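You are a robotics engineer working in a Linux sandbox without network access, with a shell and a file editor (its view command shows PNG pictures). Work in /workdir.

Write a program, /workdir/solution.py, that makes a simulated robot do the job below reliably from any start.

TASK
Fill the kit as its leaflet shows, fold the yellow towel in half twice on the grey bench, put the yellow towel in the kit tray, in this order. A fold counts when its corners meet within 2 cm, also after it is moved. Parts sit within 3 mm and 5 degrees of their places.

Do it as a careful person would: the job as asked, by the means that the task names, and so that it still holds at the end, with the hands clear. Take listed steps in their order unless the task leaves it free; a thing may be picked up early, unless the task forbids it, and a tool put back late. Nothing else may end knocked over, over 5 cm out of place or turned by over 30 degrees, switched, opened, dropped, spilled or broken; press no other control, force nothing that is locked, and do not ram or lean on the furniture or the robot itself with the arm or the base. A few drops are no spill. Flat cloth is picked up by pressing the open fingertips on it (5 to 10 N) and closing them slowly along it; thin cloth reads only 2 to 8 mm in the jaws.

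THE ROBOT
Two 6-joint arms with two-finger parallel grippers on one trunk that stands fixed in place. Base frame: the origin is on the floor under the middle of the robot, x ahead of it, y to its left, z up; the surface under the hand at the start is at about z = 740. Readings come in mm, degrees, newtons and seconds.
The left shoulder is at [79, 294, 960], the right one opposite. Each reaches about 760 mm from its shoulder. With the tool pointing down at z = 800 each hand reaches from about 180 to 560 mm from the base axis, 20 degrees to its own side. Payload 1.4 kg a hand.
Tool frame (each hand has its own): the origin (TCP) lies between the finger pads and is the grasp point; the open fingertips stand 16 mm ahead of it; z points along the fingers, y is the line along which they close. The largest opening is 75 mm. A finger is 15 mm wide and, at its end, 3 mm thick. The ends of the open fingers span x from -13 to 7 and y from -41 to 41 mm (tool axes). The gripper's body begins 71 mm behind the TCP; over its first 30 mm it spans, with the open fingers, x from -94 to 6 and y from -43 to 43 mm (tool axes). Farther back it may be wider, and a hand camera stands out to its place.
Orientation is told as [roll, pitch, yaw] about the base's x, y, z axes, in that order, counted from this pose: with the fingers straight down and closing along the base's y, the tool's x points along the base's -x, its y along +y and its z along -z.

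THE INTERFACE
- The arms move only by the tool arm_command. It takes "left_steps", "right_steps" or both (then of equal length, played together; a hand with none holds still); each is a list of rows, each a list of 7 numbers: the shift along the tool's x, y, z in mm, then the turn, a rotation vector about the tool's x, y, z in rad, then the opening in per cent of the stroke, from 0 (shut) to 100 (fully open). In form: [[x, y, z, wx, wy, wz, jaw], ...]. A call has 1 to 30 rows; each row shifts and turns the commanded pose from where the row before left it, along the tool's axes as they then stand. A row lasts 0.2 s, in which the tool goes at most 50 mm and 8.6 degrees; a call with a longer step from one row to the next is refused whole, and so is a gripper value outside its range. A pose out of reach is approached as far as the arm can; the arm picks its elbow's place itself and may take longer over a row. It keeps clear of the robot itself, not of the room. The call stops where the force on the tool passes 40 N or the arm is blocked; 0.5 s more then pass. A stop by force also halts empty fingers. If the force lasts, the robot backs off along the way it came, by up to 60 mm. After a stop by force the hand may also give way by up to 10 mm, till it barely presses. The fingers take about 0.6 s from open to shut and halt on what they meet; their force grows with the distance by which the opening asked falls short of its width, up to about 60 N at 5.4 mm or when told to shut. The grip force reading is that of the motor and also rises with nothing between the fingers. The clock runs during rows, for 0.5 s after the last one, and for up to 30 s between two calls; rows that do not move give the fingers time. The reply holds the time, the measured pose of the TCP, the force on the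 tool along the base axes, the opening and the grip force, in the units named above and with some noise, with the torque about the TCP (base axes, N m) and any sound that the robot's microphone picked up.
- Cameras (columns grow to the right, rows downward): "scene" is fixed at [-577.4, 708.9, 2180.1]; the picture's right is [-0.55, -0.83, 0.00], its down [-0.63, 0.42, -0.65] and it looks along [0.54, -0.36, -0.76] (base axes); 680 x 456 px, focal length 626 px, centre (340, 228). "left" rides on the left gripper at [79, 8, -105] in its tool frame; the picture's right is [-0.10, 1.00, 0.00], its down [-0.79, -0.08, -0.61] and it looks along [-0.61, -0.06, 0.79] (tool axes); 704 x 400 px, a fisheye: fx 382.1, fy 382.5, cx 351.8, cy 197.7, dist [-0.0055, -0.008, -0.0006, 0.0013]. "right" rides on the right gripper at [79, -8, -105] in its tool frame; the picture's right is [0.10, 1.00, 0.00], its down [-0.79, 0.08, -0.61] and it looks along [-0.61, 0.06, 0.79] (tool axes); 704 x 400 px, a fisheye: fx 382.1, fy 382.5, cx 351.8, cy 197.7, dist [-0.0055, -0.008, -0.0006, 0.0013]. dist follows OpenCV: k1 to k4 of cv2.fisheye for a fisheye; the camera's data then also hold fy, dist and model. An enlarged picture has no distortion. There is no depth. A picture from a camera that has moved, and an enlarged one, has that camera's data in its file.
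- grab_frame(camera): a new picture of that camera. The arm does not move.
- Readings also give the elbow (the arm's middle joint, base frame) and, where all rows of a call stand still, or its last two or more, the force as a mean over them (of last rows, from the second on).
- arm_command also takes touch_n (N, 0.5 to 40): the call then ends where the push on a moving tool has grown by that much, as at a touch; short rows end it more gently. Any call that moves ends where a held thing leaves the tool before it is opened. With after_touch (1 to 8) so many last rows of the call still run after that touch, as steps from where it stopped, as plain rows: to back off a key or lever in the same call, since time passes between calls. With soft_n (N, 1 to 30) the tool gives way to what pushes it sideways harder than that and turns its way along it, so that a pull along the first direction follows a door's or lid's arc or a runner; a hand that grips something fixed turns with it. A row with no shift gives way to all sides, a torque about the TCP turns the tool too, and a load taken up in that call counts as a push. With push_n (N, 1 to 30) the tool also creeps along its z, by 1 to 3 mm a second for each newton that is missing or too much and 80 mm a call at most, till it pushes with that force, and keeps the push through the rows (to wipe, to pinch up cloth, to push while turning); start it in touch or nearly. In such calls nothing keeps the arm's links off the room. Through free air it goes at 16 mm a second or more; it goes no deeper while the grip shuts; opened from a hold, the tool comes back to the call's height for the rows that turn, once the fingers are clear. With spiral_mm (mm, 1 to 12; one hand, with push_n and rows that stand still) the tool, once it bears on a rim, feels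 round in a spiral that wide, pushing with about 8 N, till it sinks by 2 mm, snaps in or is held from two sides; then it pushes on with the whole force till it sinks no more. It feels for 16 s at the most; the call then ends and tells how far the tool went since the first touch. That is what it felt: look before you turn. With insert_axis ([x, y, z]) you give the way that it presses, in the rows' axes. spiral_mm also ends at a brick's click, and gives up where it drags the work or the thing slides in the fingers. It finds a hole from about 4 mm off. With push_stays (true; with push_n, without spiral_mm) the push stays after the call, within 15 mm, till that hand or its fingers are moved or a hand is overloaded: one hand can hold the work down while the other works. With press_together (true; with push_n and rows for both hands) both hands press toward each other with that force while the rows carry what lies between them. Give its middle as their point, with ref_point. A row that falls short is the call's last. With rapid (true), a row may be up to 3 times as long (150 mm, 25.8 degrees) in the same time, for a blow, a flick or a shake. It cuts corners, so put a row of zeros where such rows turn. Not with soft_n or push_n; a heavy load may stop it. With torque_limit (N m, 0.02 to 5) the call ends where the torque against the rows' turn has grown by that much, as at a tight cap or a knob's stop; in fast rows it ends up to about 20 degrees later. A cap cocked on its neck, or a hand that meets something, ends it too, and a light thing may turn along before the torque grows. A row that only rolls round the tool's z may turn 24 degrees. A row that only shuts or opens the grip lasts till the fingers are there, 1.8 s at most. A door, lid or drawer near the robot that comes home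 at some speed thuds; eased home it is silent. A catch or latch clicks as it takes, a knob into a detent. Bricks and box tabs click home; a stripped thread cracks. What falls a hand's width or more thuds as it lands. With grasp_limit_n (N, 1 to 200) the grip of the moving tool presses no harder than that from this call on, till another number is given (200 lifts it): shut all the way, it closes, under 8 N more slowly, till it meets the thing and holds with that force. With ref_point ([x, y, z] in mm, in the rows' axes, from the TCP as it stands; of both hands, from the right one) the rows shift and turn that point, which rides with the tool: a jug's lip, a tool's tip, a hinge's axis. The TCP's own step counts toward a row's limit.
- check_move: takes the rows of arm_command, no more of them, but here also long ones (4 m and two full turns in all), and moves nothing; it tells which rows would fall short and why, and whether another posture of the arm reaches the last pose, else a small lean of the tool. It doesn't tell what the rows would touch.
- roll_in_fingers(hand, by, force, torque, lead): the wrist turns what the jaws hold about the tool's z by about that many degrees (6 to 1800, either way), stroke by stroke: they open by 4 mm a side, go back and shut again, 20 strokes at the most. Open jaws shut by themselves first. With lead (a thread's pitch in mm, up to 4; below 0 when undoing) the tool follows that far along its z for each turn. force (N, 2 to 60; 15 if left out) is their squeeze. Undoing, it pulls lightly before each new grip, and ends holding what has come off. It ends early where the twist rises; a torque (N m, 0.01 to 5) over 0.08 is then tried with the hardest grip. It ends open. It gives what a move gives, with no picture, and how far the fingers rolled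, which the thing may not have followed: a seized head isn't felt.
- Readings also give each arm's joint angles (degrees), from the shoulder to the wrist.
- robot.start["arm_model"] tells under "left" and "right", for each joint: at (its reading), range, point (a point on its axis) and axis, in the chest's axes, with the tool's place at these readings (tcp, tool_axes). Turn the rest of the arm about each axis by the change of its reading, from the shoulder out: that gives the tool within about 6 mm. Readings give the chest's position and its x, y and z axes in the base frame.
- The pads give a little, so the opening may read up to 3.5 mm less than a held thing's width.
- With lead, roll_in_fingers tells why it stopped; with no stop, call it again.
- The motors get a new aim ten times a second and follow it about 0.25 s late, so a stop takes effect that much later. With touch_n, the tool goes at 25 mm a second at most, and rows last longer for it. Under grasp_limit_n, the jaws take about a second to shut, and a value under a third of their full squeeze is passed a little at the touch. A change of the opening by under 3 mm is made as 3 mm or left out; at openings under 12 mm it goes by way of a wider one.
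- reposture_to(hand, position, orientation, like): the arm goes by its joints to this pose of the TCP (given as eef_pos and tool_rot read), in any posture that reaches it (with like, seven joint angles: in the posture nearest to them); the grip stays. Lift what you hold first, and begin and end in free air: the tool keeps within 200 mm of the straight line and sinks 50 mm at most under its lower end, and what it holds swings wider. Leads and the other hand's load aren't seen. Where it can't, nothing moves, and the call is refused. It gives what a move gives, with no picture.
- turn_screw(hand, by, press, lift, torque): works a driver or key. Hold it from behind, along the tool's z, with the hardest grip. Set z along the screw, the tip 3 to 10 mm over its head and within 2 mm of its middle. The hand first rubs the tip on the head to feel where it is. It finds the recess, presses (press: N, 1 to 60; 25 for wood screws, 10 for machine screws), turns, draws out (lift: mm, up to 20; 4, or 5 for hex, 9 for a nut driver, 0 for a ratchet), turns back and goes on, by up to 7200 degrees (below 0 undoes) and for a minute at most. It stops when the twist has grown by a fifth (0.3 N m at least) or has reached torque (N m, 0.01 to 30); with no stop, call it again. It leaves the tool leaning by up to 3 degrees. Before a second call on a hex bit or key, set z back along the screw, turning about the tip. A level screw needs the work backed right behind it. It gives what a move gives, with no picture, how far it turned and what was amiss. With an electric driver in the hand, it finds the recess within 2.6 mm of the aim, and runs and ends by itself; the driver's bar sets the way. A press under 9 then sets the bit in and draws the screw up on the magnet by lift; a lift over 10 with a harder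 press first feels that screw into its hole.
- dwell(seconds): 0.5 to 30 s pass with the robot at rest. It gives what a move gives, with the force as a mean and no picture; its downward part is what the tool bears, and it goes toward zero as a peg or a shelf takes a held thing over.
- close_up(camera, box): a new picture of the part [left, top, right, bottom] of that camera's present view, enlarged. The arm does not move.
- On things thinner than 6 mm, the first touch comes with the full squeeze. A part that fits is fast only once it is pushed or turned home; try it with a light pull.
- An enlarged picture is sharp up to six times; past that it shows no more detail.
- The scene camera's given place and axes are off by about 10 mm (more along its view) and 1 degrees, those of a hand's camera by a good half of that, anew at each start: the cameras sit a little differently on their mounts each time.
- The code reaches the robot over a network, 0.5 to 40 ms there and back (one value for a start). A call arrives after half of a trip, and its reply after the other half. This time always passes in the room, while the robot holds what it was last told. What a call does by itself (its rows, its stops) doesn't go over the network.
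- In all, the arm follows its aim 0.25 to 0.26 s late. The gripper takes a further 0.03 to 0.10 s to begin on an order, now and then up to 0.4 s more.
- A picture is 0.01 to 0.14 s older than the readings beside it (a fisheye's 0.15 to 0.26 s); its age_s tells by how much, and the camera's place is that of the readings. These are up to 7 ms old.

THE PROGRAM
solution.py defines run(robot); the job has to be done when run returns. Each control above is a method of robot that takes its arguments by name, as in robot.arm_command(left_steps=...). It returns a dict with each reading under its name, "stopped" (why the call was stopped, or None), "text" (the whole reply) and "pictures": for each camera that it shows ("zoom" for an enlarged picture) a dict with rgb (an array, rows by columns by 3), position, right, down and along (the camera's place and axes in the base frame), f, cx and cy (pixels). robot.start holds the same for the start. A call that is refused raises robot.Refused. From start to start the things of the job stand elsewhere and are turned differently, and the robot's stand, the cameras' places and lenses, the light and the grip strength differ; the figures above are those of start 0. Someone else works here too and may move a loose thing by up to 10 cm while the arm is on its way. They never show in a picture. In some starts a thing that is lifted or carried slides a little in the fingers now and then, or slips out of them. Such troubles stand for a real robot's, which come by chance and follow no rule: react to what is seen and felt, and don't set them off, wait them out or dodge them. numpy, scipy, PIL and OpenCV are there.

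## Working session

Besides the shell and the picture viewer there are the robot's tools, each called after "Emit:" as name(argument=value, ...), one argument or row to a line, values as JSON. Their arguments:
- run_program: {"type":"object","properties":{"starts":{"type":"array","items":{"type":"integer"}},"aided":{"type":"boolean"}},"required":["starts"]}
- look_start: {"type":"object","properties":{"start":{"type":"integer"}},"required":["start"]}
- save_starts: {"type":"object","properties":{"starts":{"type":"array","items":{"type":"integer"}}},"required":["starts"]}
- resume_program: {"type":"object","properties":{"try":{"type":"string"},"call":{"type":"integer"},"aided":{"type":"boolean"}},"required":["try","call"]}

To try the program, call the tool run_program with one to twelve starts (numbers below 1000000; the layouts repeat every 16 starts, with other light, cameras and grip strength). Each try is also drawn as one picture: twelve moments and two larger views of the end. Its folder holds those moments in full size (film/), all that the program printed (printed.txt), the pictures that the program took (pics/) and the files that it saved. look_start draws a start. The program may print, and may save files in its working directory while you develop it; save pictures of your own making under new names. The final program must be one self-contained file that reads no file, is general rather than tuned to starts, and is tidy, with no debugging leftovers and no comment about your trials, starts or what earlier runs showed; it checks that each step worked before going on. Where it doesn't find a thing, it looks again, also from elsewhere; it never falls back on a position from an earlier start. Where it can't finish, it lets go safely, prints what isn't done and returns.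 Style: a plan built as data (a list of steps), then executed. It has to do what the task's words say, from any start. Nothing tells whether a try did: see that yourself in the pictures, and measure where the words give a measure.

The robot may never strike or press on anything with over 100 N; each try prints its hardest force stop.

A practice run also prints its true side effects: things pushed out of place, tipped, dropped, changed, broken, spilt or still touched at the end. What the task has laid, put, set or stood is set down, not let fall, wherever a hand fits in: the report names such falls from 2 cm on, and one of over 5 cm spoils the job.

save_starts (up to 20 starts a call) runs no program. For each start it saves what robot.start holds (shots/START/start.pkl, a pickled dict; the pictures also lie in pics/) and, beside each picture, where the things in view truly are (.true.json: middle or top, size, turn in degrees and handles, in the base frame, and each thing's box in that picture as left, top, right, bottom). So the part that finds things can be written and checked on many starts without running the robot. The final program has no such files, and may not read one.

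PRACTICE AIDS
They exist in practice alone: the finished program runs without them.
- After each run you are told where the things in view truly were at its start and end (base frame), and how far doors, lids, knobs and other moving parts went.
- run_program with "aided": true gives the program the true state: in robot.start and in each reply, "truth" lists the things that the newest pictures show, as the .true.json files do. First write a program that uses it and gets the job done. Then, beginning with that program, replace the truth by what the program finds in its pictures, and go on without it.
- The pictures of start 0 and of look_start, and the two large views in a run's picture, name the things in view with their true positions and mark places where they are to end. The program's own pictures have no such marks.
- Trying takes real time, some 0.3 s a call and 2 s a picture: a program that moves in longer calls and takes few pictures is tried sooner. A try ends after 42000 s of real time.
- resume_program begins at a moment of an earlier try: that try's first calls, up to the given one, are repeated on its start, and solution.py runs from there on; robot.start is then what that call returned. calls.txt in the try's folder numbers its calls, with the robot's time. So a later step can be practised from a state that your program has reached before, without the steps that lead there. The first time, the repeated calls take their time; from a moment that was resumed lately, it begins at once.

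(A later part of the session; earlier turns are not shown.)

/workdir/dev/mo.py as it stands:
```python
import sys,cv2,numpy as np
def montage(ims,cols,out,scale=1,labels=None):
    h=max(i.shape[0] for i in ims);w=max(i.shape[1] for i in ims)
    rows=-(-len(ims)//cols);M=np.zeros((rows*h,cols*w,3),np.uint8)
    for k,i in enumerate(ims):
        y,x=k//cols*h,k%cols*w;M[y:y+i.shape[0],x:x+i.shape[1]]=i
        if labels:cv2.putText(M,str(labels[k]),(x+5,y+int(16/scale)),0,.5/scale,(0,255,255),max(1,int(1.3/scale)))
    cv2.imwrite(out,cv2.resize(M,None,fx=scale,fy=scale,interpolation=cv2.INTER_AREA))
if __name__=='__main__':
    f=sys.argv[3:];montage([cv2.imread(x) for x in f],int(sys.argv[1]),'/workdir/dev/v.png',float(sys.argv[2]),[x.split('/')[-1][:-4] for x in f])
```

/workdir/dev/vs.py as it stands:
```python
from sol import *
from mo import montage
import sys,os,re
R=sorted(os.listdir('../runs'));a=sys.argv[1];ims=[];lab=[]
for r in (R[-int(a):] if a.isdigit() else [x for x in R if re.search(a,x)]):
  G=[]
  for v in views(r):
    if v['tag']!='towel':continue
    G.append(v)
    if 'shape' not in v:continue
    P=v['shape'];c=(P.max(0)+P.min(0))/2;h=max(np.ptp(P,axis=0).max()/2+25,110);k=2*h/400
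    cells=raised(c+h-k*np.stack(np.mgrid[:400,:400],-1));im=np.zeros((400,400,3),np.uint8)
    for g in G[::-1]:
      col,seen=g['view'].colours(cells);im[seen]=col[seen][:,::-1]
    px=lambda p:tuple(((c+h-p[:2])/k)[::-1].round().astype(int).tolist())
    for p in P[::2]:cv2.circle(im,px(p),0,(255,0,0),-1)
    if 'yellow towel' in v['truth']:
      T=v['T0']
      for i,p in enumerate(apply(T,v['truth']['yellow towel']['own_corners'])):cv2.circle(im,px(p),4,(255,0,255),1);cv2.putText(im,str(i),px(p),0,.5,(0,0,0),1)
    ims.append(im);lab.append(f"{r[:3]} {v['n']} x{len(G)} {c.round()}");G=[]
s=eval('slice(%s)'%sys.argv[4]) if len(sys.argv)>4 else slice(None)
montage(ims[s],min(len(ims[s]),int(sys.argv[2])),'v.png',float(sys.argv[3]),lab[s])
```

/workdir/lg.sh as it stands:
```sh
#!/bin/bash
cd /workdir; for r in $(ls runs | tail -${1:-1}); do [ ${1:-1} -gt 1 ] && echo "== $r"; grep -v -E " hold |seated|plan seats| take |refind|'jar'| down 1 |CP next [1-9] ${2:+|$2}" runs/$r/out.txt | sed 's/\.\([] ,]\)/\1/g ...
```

```bash
cd /workdir; ./lg.sh 1 "left the tool|CP|shut" 200; cd dev; python3 vs.py 1 8 0.55
```

```text
201: shape 0.24 [-72 391] -43 [208 128] 26 [36, 11, 8, 12] [[-36,397,1],[-71,294,1],[-47,329,42],[-135,482,1]]
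201: trail ['left', [-126.9, 464.8]]
220: shape 0.26 [-22 32] 10 [115 309] 51 [[4,-1,1],[-122,178,1],[-70,-32,1],[-51,-82,17]]
220: trail ['left', [-40.8, -106.3]]
237: shape 0.26 [-25 68] 9 [212 135] 27 [16, 5, 35, 8] [[-1,41,6],[-133,125,2],[30,45,1],[104,70,9]]
237: trail ['left', [-114.3, 91.4]]
253: shape 0.36 [-41 32] -22 [173 316] 82 [[-110,129,28],[-62,-86,26],[-34,95,5],[20,128,1]]
253: pair 4.9 [-39 -111 71 122] [149 165] True
264: taut 299.23 277.02
277: shape 0.34 [-111 61] 9 [138 327] 61 [[-215,164,4],[-165,-85,1],[-86,-13,1],[-109,239,9]]
277: trail ['left', [-132.5, 210.6]]
293: shape 0.43 [-52 35] 13 [154 342] 50 [[-1,135,21],[-33,225,1],[32,147,3],[-27,-160,4]]
293: pair 7.1 [-34 -125 13 108] [163 172] True
303: taut 259.49 246.51
314: shape 0.73 [-31 55] -5 [287 276] 41 [[19,-8,1],[122,177,4],[-197,198,15],[-189,-92,1]]
314: pair 2.1 [84 168 -157 184] [259 -93] False
314: pair 5.6 [88 -7 104 144] [166 179] True
325: taut 170.24 156.38
337: shape 0.64 [-26 86] 12 [266 224] 75 [[-180,-81,1],[-110,158,2],[79,223,1],[91,-80,8]]
337: pair 0.9 [79 -46 70 189] [174 -166] True
347: taut 284.28 257.33
353: FAIL spread the towel the towel does not lie open yet
360: shape 0.8 [-21 46] 3 [264 314] 36 [[122,-100,1],[101,206,1],[-113,195,3],[-187,-87,1]]
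360: pair 0.4 [100 -69 90 170] [190 188] True
370: taut 255.22 241.71
383: shape 0.75 [-39 63] 3 [263 313] 19 [-3, 3, 3, 15] [[-116,-101,2],[-105,177,2],[82,228,1],[99,-83,12]]
389: lying end [-1 1.5 -0.6] 0.35 0.01 [156, 156, 97, 88]
393: 309 [[13, -96, 1], [18, 98, 1]] [8, 22]
395: hung 2.5, 342 2.7, 346 [[57,-119,37],[75,185,39],[144,142,343],[139,-65,343]]
398: lying end [19.8 3.5 -1.1] 0.26 0.01 [88, 83, 77, 67]
398: [[3,154,1],[6,-158,1],[41,-103,2],[44,101,1]]
403: [[13, -99, 5], [18, 100, 6]] [[0,155,1],[4,-157,1],[4,-116,3],[23,113,2]]
417: shape 0.5 [-81 39] -2 [166 316] 6 [8, 4, 4, 2] [[-4,-122,1],[4,196,1],[7,182,3],[-23,-115,9]]
422: lying end [-1 -0.3 0.7] 0.31 0.00 [0, 0, 91, 91]
427: [43 -15 2] [[8,-54,14],[313,-83,1],[300,-86,3],[33,-60,21]]
429: [48 28 17] [[28,71,5],[2,81,1],[9,82,4],[22,49,4]]
435: [[29,76,5],[2,81,1],[8,83,4],[20,56,5]]
437: [[28,80,4],[2,81,1],[7,82,3],[24,71,5]]
439: [[24,72,5],[0,75,1],[4,77,3],[21,66,5]]
441: [[23,80,6],[0,79,2],[2,81,3],[23,72,5]]
448: shape 0.25 [-79 112] -1 [164 159] 4 [4, 3, 4, 2] [4,194,1] [[1,-2,2],[-8,-23,4],[0,-23,5]] SPREAD 25
450: crease 38.63 ['left', -2, 20, 'right', -1, 0]
462: taken 3.8, 47 3.4, 40 [-4,179,1] [[0,-2,1],[-14,-13,3],[-12,-7,4]] SPREAD 19
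465: alone 29.6, 201 3.4, 40 [-4,180,1] [[1,-2,1],[-13,-14,3],[-10,-7,4]] SPREAD 19
465: FAIL put the towel in the tray the fingers did not catch all layers
469: real time 1485
```

View /workdir/dev/v.png

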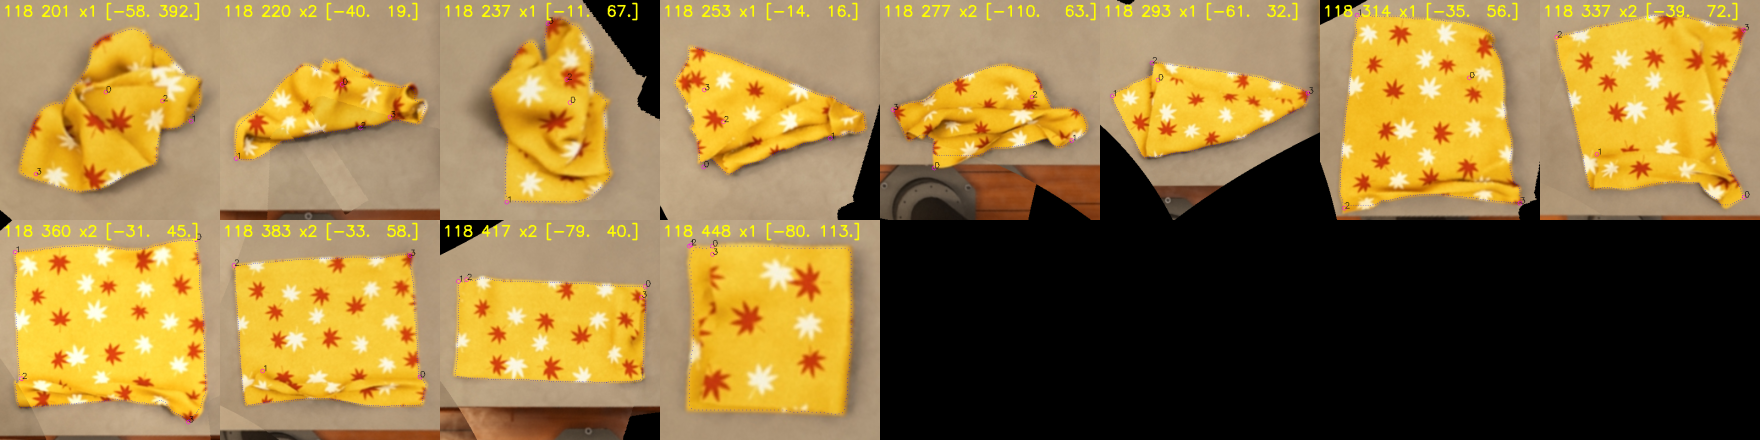

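```bash
cd /workdir && wc -l src/*.py && cat src/a_base.py
```

```text
   495 src/a_base.py
   158 src/b_tray.py
   213 src/c_cell.py
   281 src/d_parts.py
    81 src/e_leaflet.py
   298 src/f_kit.py
   187 src/g_towel.py
   264 src/h_cloth.py
   232 src/i_fold.py
    83 src/j_plan.py
  2292 total
"""Fill the printing kit, fold the yellow towel twice and lay it in the kit tray.

Lengths are in mm. Places are given in the bench frame: its origin lies on the bench under the
middle of the tray as first found, x points to the tray's empty bay, y to the left and z up.
"""
import copy
import itertools
import re
from collections import Counter
from dataclasses import dataclass
from typing import Callable

import cv2
import numpy as np
from scipy import ndimage
from scipy.optimize import least_squares, linear_sum_assignment
from scipy.spatial.transform import Rotation

HANDS = ("left", "right")
BENCH_HEIGHT = 740.0
STROKE = 75.0
FINGERTIP = 16.0
LONGEST_ROW = (49.0, 8.4)
UP = np.array([0.0, 0.0, 1.0])
FINGERS_DOWN = np.diag([-1.0, 1.0, -1.0])


class Failure(Exception):
    """A step that could not be done."""


# ---------------------------------------------------------------- geometry

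def turn(vector):
    return Rotation.from_rotvec(vector).as_matrix()


def turn_vector(matrix):
    return Rotation.from_matrix(matrix).as_rotvec()


def yawed(degrees):
    return turn(np.radians(degrees) * UP)


def pose(position, axes=np.eye(3)):
    result = np.zeros(np.broadcast_shapes(np.shape(position)[:-1], axes.shape[:-2]) + (4, 4))
    result[..., :3, :3], result[..., :3, 3], result[..., 3, 3] = axes, position, 1
    return result


def twist(values):
    """The pose made of a shift and a rotation vector in degrees."""
    return pose(values[:3], turn(np.radians(values[3:])))


def inverse(frame):
    return np.linalg.inv(frame)


def apply(frame, points):
    return np.asarray(points, float) @ frame[:3, :3].T + frame[:3, 3]


def apply_each(frames, points):
    return points @ np.swapaxes(frames[..., :3, :3], -1, -2) + frames[..., None, :3, 3]


def shifted(frame, shift):
    return pose(shift) @ frame


def at_height(frame, z):
    return shifted(frame, (z - frame[2, 3]) * UP)


def blend(first, second, share):
    axes = first[:3, :3] @ turn(share * turn_vector(first[:3, :3].T @ second[:3, :3]))
    return pose(first[:3, 3] + share * (second[:3, 3] - first[:3, 3]), axes)


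def gap(first, second):
    """Distance and angle (degrees) between two poses."""
    step = inverse(first) @ second
    return length(step[:3, 3]), np.degrees(length(turn_vector(step[:3, :3])))


def length(vector):
    return np.linalg.norm(vector, axis=-1)


def unit(vector):
    return vector / (length(vector)[..., None] + 1e-12)


def outside(*excesses):
    """Distance from a box, given how far a point lies beyond each pair of its faces."""
    excess = np.stack(np.broadcast_arrays(*excesses), -1)
    return length(np.maximum(excess, 0)) + np.minimum(excess.max(-1), 0)


def left_of(vector):
    return np.stack([-vector[..., 1], vector[..., 0]], -1)


def heading(vector):
    return np.degrees(np.arctan2(vector[..., 1], vector[..., 0]))


def toward(degrees):
    return np.stack([np.cos(np.radians(degrees)), np.sin(np.radians(degrees))], -1)


def wrapped(degrees, period=360):
    return (degrees + period / 2) % period - period / 2


def raised(xy, z=0.0):
    xy = np.asarray(xy, float)[..., :2]
    return np.concatenate([xy, np.full(xy.shape[:-1] + (1,), z)], -1)


def levelled(frame):
    """The frame as it would stand upright on the bench."""
    return pose(raised(frame[:3, 3]), yawed(heading(frame[:3, 0])))


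def grid(low, high, step):
    xs, ys = (np.arange(a, b + step / 2, step) for a, b in zip(low, high))
    return np.stack(np.meshgrid(xs, ys, indexing="ij"), -1)


def hand_axes(yaw, lean=0.0, roll=0.0):
    """Fingers down, closing across `yaw`; they lean toward `yaw` and roll toward its left."""
    angles = np.stack(np.broadcast_arrays(yaw, roll, np.negative(lean)), -1)
    return Rotation.from_euler("ZXY", angles, degrees=True).as_matrix() @ FINGERS_DOWN


# ---------------------------------------------------------------- cameras

def sample(image, pixels):
    pixels = np.asarray(pixels, np.float32)
    rows = pixels.reshape(-1, 1, 2) if pixels.ndim == 2 else pixels
    values = cv2.remap(image, rows[..., 0], rows[..., 1], cv2.INTER_LINEAR)
    return values[:, 0] if pixels.ndim == 2 else values


def gripper_hulls(opening, back=58):
    """Corner points of both fingers and of their rail, in the tool frame."""
    inner = opening / 2
    finger = np.array([[7, inner, 16], [7, inner + 3, 16], [-13, inner, 16], [-13, inner + 3, 16],
                       [7, inner, -52], [7, inner + 28, -52], [-back, inner, -52], [-back, inner + 28, -52]])
    half = max(inner + 28, 45)
    rail = np.array(list(itertools.product((7, -94), np.linspace(-half, half, 5), (-56, -100))))
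    return [finger, finger * [1, -1, 1], rail]


class View:
    """A picture with its lens and its camera's pose."""

    def __init__(self, picture, frame=None):
        axes = np.array([picture["right"], picture["down"], picture["along"]]).T
        self.read_frame = pose(picture["position"], turn(turn_vector(axes)))
        self.frame = self.read_frame if frame is None else frame
        self.rgb = np.asarray(picture["rgb"], np.uint8)
        self.size = np.array(self.rgb.shape[1::-1])
        self.focal = np.array([picture["f"], picture.get("fy", picture["f"])])
        self.centre = np.array([picture["cx"], picture["cy"]]) - 0.5
        self.fisheye = np.r_[picture["dist"][::-1], 1] if picture.get("model") == "fisheye" else None
        self.clear = np.ones(self.rgb.shape[:2], np.float32)

    @property
    def eye(self):
        return self.frame[:3, 3]

    def pixels(self, local):
        """Pixels of points given in the camera's own axes."""
        if self.fisheye is None:
            return local[..., :2] / np.maximum(local[..., 2:], 1.0) * self.focal + self.centre
        angle = np.arctan2(length(local[..., :2]), local[..., 2])[..., None]
        return unit(local[..., :2]) * angle * np.polyval(self.fisheye, angle ** 2) * self.focal + self.centre

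    def project(self, points):
        return self.pixels(apply(inverse(self.frame), points))

    def rays(self, pixels):
        flat = (np.asarray(pixels, float) - self.centre) / self.focal
        radius = length(flat)[..., None]
        angle = np.arctan(radius)
        for _ in range(0 if self.fisheye is None else 6):
            angle = radius / np.polyval(self.fisheye, angle ** 2)
        return np.concatenate([unit(flat) * np.sin(angle), np.cos(angle)], -1) @ self.frame[:3, :3].T

    def onto(self, pixels, z):
        rays = self.rays(pixels)
        return self.eye + rays * (z - self.eye[2]) / np.minimum(rays[..., 2:], -1e-3)

    def hide(self, points, margin):
        """Mark the outline of these points as hidden."""
        hull = cv2.convexHull(np.clip(self.project(points), -9000, 9000).astype(np.int32))
        cv2.fillConvexPoly(self.clear, hull, 0)
        cv2.polylines(self.clear, [hull], True, 0, max(1, int(2 * margin)))

    def colours(self, points):
        """The colour seen at each point, and whether the point is in plain view."""
        pixels = self.project(points)
        return sample(self.rgb, pixels), sample(self.clear, pixels) > 0.99


# ---------------------------------------------------------------- arms

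class Arm:
    """Kinematics of one arm, with the errors of its readings as learnt from its camera.

    Angles are those of the six moving joints in radians, counted from a straight, level arm.
    """

    JOINTS = [0, 1, 3, 4, 5, 6]
    # Expected size of the errors: stand (mm, degrees), joints 2 to 6, camera mount, sag.
    ERROR_SIZE = np.array([60, 60, 4, 0.5, 0.5, 10, 0.5, 0.7, 3, 3, 3, 6, 6, 6, 0.5, 0.5, 0.5,
                           0.4, 0.4, 0.4, 0.3])
    USUAL_SAG = np.array([0.4, -0.2, 0.9, 0.4])
    STIFFNESS = np.array([80, 80, 80, 10, 10, 10]) * 1000.0
    FRICTION = np.radians([0.15, 0.4, 0.35, 0.28, 0.1, 0.2])
    # Balls (tool frame x, y, z, radius) that the robot keeps off its own body.
    GUARD = np.array([[x, side * y, z, radius] for side in (-1, 1) for x, y, z, radius in (
        (-9, 3, 4, 32), (-80, 27, -65, 27), (-5, 35, -58, 21), (-94, 18, -97, 8),
        (91, 9, -127, 12), (-45, 0, -168, 35))])
    # Radii of the same balls, of the wrist's two motors and of the arm behind them, that the two arms keep apart.
    BALL_RADII = np.array([15, 9, 9, 12, 17, 43] * 2 + [42, 53] + [40] * 4 + [55] * 3)

    def __init__(self, hand, start):
        model = start["arm_model"][hand]
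        chest = np.array(start["chest position"])
        points = np.array(model["point"])[self.JOINTS] + chest
        tool = pose(model["tcp"] + chest, turn(turn_vector(np.array(model["tool_axes"]).T)))
        wrist = points[5] + tool[:3, 2] * ((points[4] - points[5]) @ tool[:3, 2])
        self.hand = hand
        self.pivot = raised(points[0], points[1][2])
        self.links = length(np.diff([self.pivot, *points[1:4], wrist], axis=0))
        self.wrist = apply(inverse(tool), wrist)
        mirrored = -np.sign(model["axis"][0][2])
        travel = np.radians(np.array(model["range"]).T - model["at"])[:, self.JOINTS]
        self.limits = self.inverse_kinematics(tool) + np.sort(travel * [mirrored, 1, 1, 1, mirrored, mirrored], 0)
        self.lens = View(start["pictures"][hand])
        self.jaw = STROKE
        self.note(start)
        self.forget_command()
        self.read_mount = inverse(self.read_tool) @ self.lens.read_frame
        self.rough_stand = pose(-BENCH_HEIGHT * UP)
        self.set_errors(np.zeros(len(self.ERROR_SIZE)))
        self.calibrated = False

    def note(self, reply):
        if self.hand + "_eef_pos" in reply:
            axes = Rotation.from_euler("xyz", reply[self.hand + "_tool_rot"], degrees=True).as_matrix()
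            self.read_tool = pose(reply[self.hand + "_eef_pos"], axes @ FINGERS_DOWN)
            self.width = reply[self.hand + "_width"]

    def forget_command(self):
        self.command, self.lead = self.read_tool, np.zeros(6)

    def rows_through(self, tools, openings):
        """Command rows through these poses, one each; every joint is led by as much as friction holds it back."""
        commands, last = [self.command], self.inverse_kinematics(self.command) - self.lead
        for angles in self.allowed(self.angles_for(np.array(tools))):
            self.lead, last = np.clip(self.lead + 4 * (angles - last), -self.FRICTION, self.FRICTION), angles
            command = self.forward_kinematics(angles + self.lead)
            commands.append(blend(commands[-1], command, 1 / max(1, *np.divide(gap(commands[-1], command), LONGEST_ROW))))
        self.command = commands[-1]
        steps = inverse(commands[:-1]) @ commands[1:]
        jaws = np.broadcast_to(openings, len(tools)) * 100 / STROKE
        rows = np.c_[steps[:, :3, 3], turn_vector(steps[:, :3, :3]), np.clip(jaws, 0, 100)]
        return np.where(abs(rows) < 1e-8, 0, rows)

    def set_errors(self, errors):
        self.errors = errors
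        self.stand = self.rough_stand @ pose(self.pivot) @ twist(errors[:6]) @ pose(-self.pivot)
        self.offsets = np.radians(np.r_[0, errors[6:11]])
        self.mount = self.read_mount @ twist(errors[11:17])
        self.sag = np.radians(self.USUAL_SAG + errors[17:])

    def inverse_kinematics(self, tool):
        wrist = tool[..., :3, :3] @ self.wrist + tool[..., :3, 3] - self.pivot
        azimuth = np.arctan2(wrist[..., 1], wrist[..., 0])
        axes = turn(-azimuth[..., None] * UP) @ tool[..., :3, :3] @ FINGERS_DOWN
        pitch = np.arctan2(axes[..., 0, 2], axes[..., 2, 2]) + np.pi / 2
        offset, upper, fore, hand = self.links
        out = length(wrist[..., :2]) - offset - hand * np.cos(pitch)
        down = -wrist[..., 2] - hand * np.sin(pitch)
        elbow = np.arccos(np.clip((out ** 2 + down ** 2 - upper ** 2 - fore ** 2) / (2 * upper * fore), -1, 1))
        shoulder = np.arctan2(down, out) - np.arctan2(fore * np.sin(elbow), upper + fore * np.cos(elbow))
        return np.stack([-azimuth, shoulder, elbow, pitch - shoulder - elbow,
                         -np.arcsin(np.clip(axes[..., 1, 2], -1, 1)),
                         np.arctan2(axes[..., 1, 0], axes[..., 1, 1])], -1)

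    def forward_kinematics(self, angles):
        slopes = np.cumsum(angles[..., 1:4], -1)
        out, down = self.links[0] + np.cos(slopes) @ self.links[1:], np.sin(slopes) @ self.links[1:]
        wrist = np.stack([out * np.cos(angles[..., 0]), -out * np.sin(angles[..., 0]), -down], -1)
        hand = Rotation.from_euler("YXZ", np.concatenate([slopes[..., 2:] - np.pi / 2, angles[..., 4:]], -1))
        axes = turn(-angles[..., :1] * UP) @ hand.as_matrix() @ FINGERS_DOWN
        return pose(self.pivot + wrist - axes @ self.wrist, axes)

    def deviation(self, angles):
        """True joint angles less the read ones."""
        levers = np.cos(np.cumsum(angles[..., 1:4], -1))
        side, pitch = angles[..., 4], angles[..., 1:4].sum(-1)
        loads = np.stack([levers @ [1, 0.7, 0.3] - 1, levers[..., 1:] @ [1, 0.4] - 1,
                          levers[..., 2] * (0.4 + 0.6 * np.cos(side)), -np.sin(side) * np.sin(pitch)], -1)
        result = np.zeros_like(angles) + self.offsets
        result[..., 1:5] += self.sag * loads
        return result

    def true_pose(self, read_tool):
        angles = self.inverse_kinematics(read_tool)
        return self.stand @ self.forward_kinematics(angles + self.deviation(angles))

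    def angles_for(self, tool):
        """The joint readings at which the tool truly has this pose."""
        angles = self.inverse_kinematics(inverse(self.stand) @ tool)
        return angles - self.deviation(angles - self.deviation(angles))

    def allowed(self, angles):
        """The nearest angles that keep off the joints' ends and off a stretched elbow."""
        return np.clip(angles, self.limits[0] + np.radians([1, 1, 22, 1, 1, 1]), self.limits[1] - np.radians(1))

    def slack(self, tool):
        """Degrees left to the nearest joint limit or to a stretched elbow; negative out of reach."""
        angles = self.angles_for(np.asarray(tool))
        room = np.minimum(angles - self.limits[0], self.limits[1] - angles).min(-1)
        return np.degrees(np.minimum(room, angles[..., 2] - np.radians(16)))

    def body_room(self, tool):
        """Distance of the hand from the robot's own platform, shoulders and mast."""
        x, y, z = np.moveaxis(apply_each(inverse(self.stand) @ tool, self.GUARD[:, :3]), -1, 0)
        platform = outside(x - 158, abs(y) - 432, abs(z - 828) - 33)
        shoulders = outside(np.hypot(x - 60, abs(y) - 300) - 55, abs(z - 920) - 60)
        return (np.min([platform, shoulders, np.hypot(x, y) - 60], 0) - self.GUARD[:, 3]).min(-1)

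    def balls(self, tools):
        """The middles of the balls that cover the hand and the arm, for each tool pose."""
        angles = self.angles_for(tools)
        slopes = np.cumsum(angles[:, 1:4], -1)
        slopes = np.c_[slopes, slopes[:, 2] - np.pi / 2]
        stations = np.subtract.outer([4, 2.15, 1.8, 1.6, 1.4, 1.2, 1, 0.75, 0.5], np.arange(4))
        links = (np.r_[self.links[1:], 64] * np.clip(stations, 0, 1)).T
        out, down = self.links[0] + np.cos(slopes) @ links, np.sin(slopes) @ links
        forearm = np.stack([out * np.cos(angles[:, :1]), -out * np.sin(angles[:, :1]), -down], -1)
        return np.concatenate([apply_each(tools, self.GUARD[:, :3]), apply(self.stand, self.pivot + forearm)], 1)

    def preloaded(self, tool, force):
        """The pose to aim at so that the fingertips, held at `tool`, exert this force."""
        angles = self.angles_for(tool)
        tips = self.true_pose(self.forward_kinematics(angles + 1e-4 * np.eye(7, 6))) @ [0, 0, FINGERTIP, 1]
        torques = (tips[:6, :3] - tips[6, :3]) @ force / 1e-4
        return self.true_pose(self.forward_kinematics(angles + torques / self.STIFFNESS))

    @property
    def tool(self):
        return self.true_pose(self.read_tool)

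    @property
    def aim(self):
        """Where the tool was last sent."""
        return self.true_pose(self.forward_kinematics(self.inverse_kinematics(self.command) - self.lead))

    @property
    def shoulder(self):
        return apply(self.stand, self.pivot)

    def bearing(self, point):
        return heading(np.asarray(point)[..., :2] - self.shoulder[:2])

    def outline(self, opening):
        """Points on the outside of the hand and its camera, in the tool frame."""
        camera = self.mount[:3, 3] + np.array(list(itertools.product((-18, 22), (-20, 20), (-24, 8))))
        wrist = self.wrist + np.array(list(itertools.product((-55, 55), (-55, 55), (0,))))
        return np.vstack(gripper_hulls(opening) + [camera, wrist])

    def joint_path(self, tools):
        """Poses a row apart that lead through these poses with the joints turning evenly."""
        corners = self.allowed(self.angles_for(np.array(tools)))
        angles = np.vstack([np.linspace(*ends, 200) for ends in zip(corners, corners[1:])])
        fine = self.true_pose(self.forward_kinematics(angles))
        steps = inverse(fine[:-1]) @ fine[1:]
        effort = np.cumsum(np.maximum(length(steps[:, :3, 3]) / 38, length(turn_vector(steps[:, :3, :3])) / 0.11))
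        return fine[1:][np.searchsorted(effort, np.linspace(0, effort[-1], int(effort[-1]) + 2)[1:])]

    def calibrate(self, sightings):
        """Fit the errors to pairs of read and true camera poses; returns each pair's misfit."""
        read, true = (np.array(frames) for frames in zip(*sightings))
        if len(sightings) == 1:
            self.rough_stand = levelled(true[0]) @ inverse(levelled(read[0])) @ pose(-BENCH_HEIGHT * UP)
        ahead = pose([0, 0, 220])

        def misfits(errors):
            self.set_errors(errors)
            off = inverse(true @ ahead) @ self.true_pose(read @ inverse(self.read_mount)) @ self.mount @ ahead
            return np.c_[off[:, :3, 3] / 0.5, np.degrees(turn_vector(off[:, :3, :3])) / 0.15]

        def residuals(errors):
            return np.r_[misfits(errors).ravel(), errors / self.ERROR_SIZE]

        best = least_squares(residuals, self.errors, x_scale=self.ERROR_SIZE, method="lm", ftol=1e-4)
        return np.sqrt(np.mean(misfits(best.x) ** 2, 1))


def arms_apart(first, second):
    """The room between two arms, each given with its tool poses, for every pair of poses."""
    ones, others = (arm.balls(tools) for arm, tools in (first, second))
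    distances = length(ones[:, None, :, None] - others[:, None])
    return (distances - np.add.outer(Arm.BALL_RADII, Arm.BALL_RADII)).min((2, 3))


class Rig:
    """Moves the arms and takes pictures, all in the bench frame."""

    def __init__(self, robot):
        self.robot = robot
        self.left, self.right = self.arms = [Arm(hand, robot.start) for hand in HANDS]

    def other(self, arm):
        return self.right if arm is self.left else self.left

    def call(self, control, **arguments):
        reply = getattr(self.robot, control)(**arguments)
        for arm in self.arms:
            arm.note(reply)
        return reply

    def play(self, rows, **options):
        """Send rows for one or both arms; returns why they were stopped, if they were."""
        steps = {arm.hand + "_steps": values.tolist() for arm, values in rows.items()}
        reply = self.call("arm_command", **steps, **options)
        for arm, values in rows.items():
            arm.jaw = values[-1, 6] * STROKE / 100
            if reply["stopped"] or f"{arm.hand} hand out of reach" in reply["text"]:
                arm.forget_command()
        return reply["stopped"]

    def follow(self, paths, openings=None, **options):
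        """Take each arm through its poses, a row each; cloth that brushes off the fingers does not end the move."""
        done, count = 0, max(map(len, paths.values()))
        jaws = {arm: np.broadcast_to(arm.jaw if openings is None else openings, count) for arm in paths}
        while done < count:
            part = slice(done, done + 30)
            stopped = self.play({arm: arm.rows_through(paths[arm][part], jaws[arm][part]) for arm in paths}, **options)
            loss = re.search(r"row (\d+).*left the tool", stopped or "")
            if stopped and not loss:
                return
            done += max(int(loss[1]) - 1, 1) if loss else 30

    def move(self, paths, step=39.0, rest=0, **options):
        """Take each arm in straight lines through its poses, the arms keeping time."""
        corners = {arm: [arm.aim, *path] for arm, path in paths.items()}
        fine = {arm: [] for arm in paths}
        for k in range(max(map(len, paths.values()))):
            spans = np.array([gap(*path[k:k + 2]) for path in corners.values()])
            count = max(1, int(np.ceil((spans / [step, 6.5]).max())))
            for arm, path in corners.items():
                fine[arm] += [blend(*path[k:k + 2], (i + 1) / count) for i in range(count)]
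        self.follow({arm: path + path[-1:] * rest for arm, path in fine.items()}, **options)

    def settle(self, goals, tolerance=1.5, tries=3):
        """Make up for what friction leaves undone."""
        for _ in range(tries):
            misses = {arm: (goal - arm.tool)[:3, 3] for arm, goal in goals.items()}
            SETTLE.append(round(float(max(map(length, misses.values()))), 1))
            if max(map(length, misses.values())) <= tolerance:
                return
            self.move({arm: [shifted(arm.aim, 0.7 * miss)] for arm, miss in misses.items()}, step=3, rest=1)

    def set_jaws(self, openings, **options):
        self.play({arm: np.array([[0] * 6 + [100 * openings[arm] / STROKE]] * 2) for arm in openings}, **options)

    def bear_down(self, arms, newtons):
        """Press on what the hands touch with this force."""
        self.move({arm: [arm.preloaded(arm.tool, -newtons * UP)] for arm in arms}, step=6, rest=1)

    def look(self, arm, at=None):
        """A picture from the hand's camera, enlarged round the points `at` if given."""
        if at is None:
            picture = self.call("grab_frame", camera=arm.hand)["pictures"][arm.hand]
        else:
            pixels = arm.lens.pixels(apply(inverse(arm.tool @ arm.mount), at))
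            low = np.clip(pixels.min(0), 0, arm.lens.size - 40)
            high = np.clip(pixels.max(0), low + 40, arm.lens.size)
            box = [int(value) for value in (*low, *high)]
            picture = self.call("close_up", camera=arm.hand, box=box)["pictures"]["zoom"]
        view = View(picture)
        view.frame = arm.tool @ arm.mount @ inverse(arm.read_tool @ arm.read_mount) @ view.read_frame
        for hull in gripper_hulls(arm.width):
            view.hide(apply(arm.tool, hull), view.focal[0] * (0.02 if arm.calibrated else 0.06))
        return view
```

```bash
cd /workdir && cat src/g_towel.py
```

```text
# ---------------------------------------------------------------- seeing the towel

TOWEL_SIDES = (315.0, 335.0)
TOWEL_SIDE = np.mean(TOWEL_SIDES)
CELL = 2.0


@dataclass
class Corner:
    """A corner of an outline: its tip, where its two sides would meet, their angle and the heading that halves it."""

    tip: np.ndarray
    apex: np.ndarray
    angle: float
    inward: float

    @property
    def bluntness(self):
        return float((self.tip - self.apex) @ toward(self.inward))

    @property
    def doubt(self):
        """How unlike one of the towel's own corners it is."""
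        return abs(self.angle - 88) / (15 if self.angle > 88 else 30) + max(self.bluntness - 6, 0) / 5

    def hem(self, side):
        """The place and the axis for a pinch across the side that leaves the corner (1) or leads to it (-1).

        A pinch across the corner itself would leave a dog-ear.
        """
        along = self.inward - side * self.angle / 2
        return self.tip + 32 * toward(along) + 14 * toward(along + 90 * side), along + 90 * side


class Shape:
    """The towel's outline on the bench: points a cell apart, running anticlockwise, and its share of the open towel's area."""

    def __init__(self, mask, origin, convex):
        contours = cv2.findContours(np.uint8(mask), cv2.RETR_EXTERNAL, cv2.CHAIN_APPROX_NONE)[0]
        contour = max(contours, key=cv2.contourArea)
        contour = cv2.convexHull(contour, clockwise=True) if convex else contour
        points = origin + CELL * contour[:, 0, ::-1]
        run = np.cumsum(length(points - np.roll(points, 1, 0)))
        points = [np.interp(np.arange(0, run[-1], CELL), run, axis, period=run[-1]) for axis in points.T]
        self.points = ndimage.gaussian_filter1d(points, 1.2, mode="wrap").T
        self.share = cv2.contourArea(contour) * (CELL / TOWEL_SIDE) ** 2

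    def corners(self):
        def chord(first, last):
            return unit(np.roll(self.points, -last, 0) - np.roll(self.points, -first, 0))

        bend = wrapped(heading(chord(0, 14)) - heading(chord(-14, 0)))
        corners = []
        for k in np.flatnonzero((bend > 28) & (bend == ndimage.maximum_filter1d(bend, 31, mode="wrap"))):
            near, before, after = np.roll(self.points, 12 - k, 0)[:25], chord(-28, -12)[k], chord(12, 28)[k]
            angle = 180 - wrapped(heading(after) - heading(before))
            inward = heading(after) + angle / 2
            apex = near[0] + before * np.linalg.lstsq(np.c_[before, after], near[-1] - near[0], rcond=0.1)[0][0]
            corners.append(Corner(near[np.argmin(near @ toward(inward))], apex, angle, inward))
        return corners

    def whole_hems(self):
        """The frame (x into the cloth) and the length of each whole edge of the towel that lies straight between flat corners."""
        square = [corner for corner in self.corners() if abs(corner.angle - 90) < 15 and corner.bluntness < 7.5]
        for first, second in itertools.permutations(square, 2):
            along = second.apex - first.apex
            frame = pose(raised(first.apex + along / 2), yawed(heading(along) + 90))
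            x, y, _ = apply(inverse(frame), raised(self.points)).T
            strays = abs(x[(x < 60) & (abs(y) < 140)])
            if abs(length(along) - TOWEL_SIDE) < 20 and len(strays) and np.quantile(strays, 0.7) < 7:
                yield frame, length(along)

    def quadrangle(self):
        """The corners of the outline's rectangle: near right, far right, far left and near left."""
        frame, size, _ = self.rectangle()
        apexes = apply(frame, raised(size / 2 * [[-1, -1], [1, -1], [1, 1], [-1, 1]]))[:, :2]
        return [Corner(self.points[np.argmin(length(self.points - apex))], apex, 90, heading(frame[:3, 0]) + 45 + 90 * k)
                for k, apex in enumerate(apexes)]

    def rectangle(self):
        """The rectangle along the outline's sides: its frame, its size and how far the outline strays from it."""
        middle, size, yaw = cv2.minAreaRect(np.float32(self.points))

        def strays(values):
            x, y, _ = apply(inverse(pose(raised(values[:2]), yawed(values[2]))), raised(self.points)).T
            return outside(abs(x) - values[3] / 2, abs(y) - values[4] / 2)

        usual = wrapped(yaw, 90)
        size = size[::-1] if round((yaw - usual) / 90) % 2 else size
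        best = least_squares(strays, [*middle, usual, *size], loss="cauchy", f_scale=2.0).x
        return pose(raised(best[:2]), yawed(best[2])), best[3:], abs(strays(best)).max()


def local_mean(values, mask, spread):
    weights = cv2.GaussianBlur(np.float32(mask), (0, 0), spread / CELL)
    return cv2.GaussianBlur(np.float32(values * mask), (0, 0), spread / CELL) / (weights + 1e-9)


def towel_cells(work, view, cells, steepness):
    """Which cells of the bench this picture shows, and which of them the towel covers."""
    for order, frame in known_frames(work, None).items():
        view.hide(body_points(order.kind, frame, 3), 2)
    for arm in work.arms:
        for hull in gripper_hulls(arm.width) + [arm.outline(0)[-12:-4]]:
            if apply(inverse(view.frame) @ arm.tool, hull)[:, 2].min() > 40:
                view.hide(apply(arm.tool, hull), 6)
        for middle in arm.balls(arm.tool[None])[0, -7:]:
            if apply(inverse(view.frame), middle)[2] > 70:
                view.hide(middle + 55 * np.r_[view.frame[:3, :2].T, -view.frame[:3, :2].T], 6)
    pixels = view.project(cells)
    colours = sample(balanced(work, view), pixels)
    seen = (sample(view.clear, pixels) > 0.99) & (unit(view.eye - cells)[..., 2] > steepness)
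    seen &= work.leaflet_room(cells) > 4
    view.hide(tray_box(work.tray), 3)
    on_bench = seen & (sample(view.clear, pixels) > 0.99)
    saturation = length(chroma(colours)) * seen
    dyed = on_bench & (saturation > 0.55 * np.median(np.r_[saturation[on_bench & (saturation > 0.33)], 0.6]))
    dyed = cv2.morphologyEx(np.uint8(dyed), cv2.MORPH_OPEN, np.ones((3, 3))) > 0
    away = ndimage.distance_transform_edt(~dyed) * CELL
    red, green, blue = np.moveaxis(colours, -1, 0)
    cloth, bench = local_mean(red, dyed, 16), local_mean(red, on_bench & (away > 12), 20)
    white = on_bench & (away < 22) & (red > np.maximum((cloth + bench) / 2, 1.1 * bench))
    # The tray's wood is yellowish too, but pale where it is lit.
    yellowness = np.maximum(green - blue, red - green) * seen
    in_tray = ~on_bench & (yellowness > 0.62 * np.median(np.r_[yellowness[yellowness > 0.5], [0.8] * 500]))
    return seen, dyed | white | in_tray


def see_towel(work, level=2.0, convex=False):
    """Look at the towel from above, first where it is expected, till all its outline is seen."""
    cells = raised(grid(*BENCH + [[4], [-4]], CELL), level)
    unknown = (work.leaflet_room(cells) > 12) & (parts_room(work, cells, None) > 40)
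    mask, votes = np.zeros(cells.shape[:2], bool), np.zeros(cells.shape[:2])
    wanted = work.towel_area
    for _ in range(10):
        wanted = wanted[work.random.permutation(len(wanted))[:80]]
        arm = min(work.arms, key=lambda arm: length(wanted.mean(0) + [0, 200, 0] - arm.shoulder))
        work.park(work.other(arm))
        if not work.face(arm, wanted, border=14, within=650, steepness=0.72).any() and mask.any():
            break
        work.tag = 'towel'
        seen, cloth = towel_cells(work, work.look(arm), cells, 0.55)
        votes, unknown = votes + 2 * cloth - seen, unknown & ~seen
        mask = ndimage.binary_fill_holes(ndimage.binary_closing(votes > 0, iterations=2))
        labels, _ = ndimage.label(ndimage.binary_opening(mask, iterations=2))
        sizes = np.bincount(labels.ravel(), minlength=2)[1:] * CELL ** 2
        mask = (labels == np.argmax(sizes) + 1) & (sizes.max() > 2500)
        away = ndimage.distance_transform_edt(~mask) * CELL * mask.any()
        if (unknown & ~mask & (away < 7)).sum() < 10:
            break
        wanted = cells[unknown & (away < 70)]
    if not mask.any():
        raise Failure("the towel is nowhere to be seen")
    work.towel = Shape(mask, cells[0, 0, :2], convex)
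    work.towel_area = cells[(away > 10) & (away < 20)]
    VIEWS[-1].update(shape=work.towel.points)
    show(work)


def lying_end(work, guess, width, views, level=2.0):
    """The frame of the strip's end, with x along the strip, as these pictures show it."""
    cells = apply(guess, raised(grid([-70, -width / 2 - 45], [50, width / 2 + 45], CELL), level))
    points, covered = [], []
    for view in views:
        seen, cloth = towel_cells(work, view, cells, 0.35)
        points.append(cells[seen])
        covered.append(cloth[seen])
    points, covered = np.concatenate(points), np.concatenate(covered)

    def frame(values):
        return guess @ pose(raised(values[:2]), yawed(values[2]))

    def misfits(values, blur):
        x, y, _ = apply(inverse(frame(values)), points).T
        return np.r_[0.5 - 0.5 * np.tanh(outside(-x, abs(y) - width / 2) / blur) - covered, 0.01 * values]

    values = np.zeros(3)
    for blur in (12, 3):
        values = least_squares(misfits, values, args=(blur,)).x
    x, y, _ = apply(inverse(frame(values)), points).T
    tips = (x > 2) & (abs(y) < width / 2 - 2) & (x - abs(y) + width / 2 < 30)
    log('lying end', values, covered.mean(), np.mean(abs(misfits(values, 1)) > 0.5), [(t.sum(), covered[t].sum()) for t in (tips & (y > 0), tips & (y < 0))])
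    if length(values[:2]) > 60 or abs(values[2]) > 15 or np.mean(abs(misfits(values, 1)) > 0.5) > 0.05:
        raise Failure("the towel's edge does not lie as expected")
    return frame(values)
```

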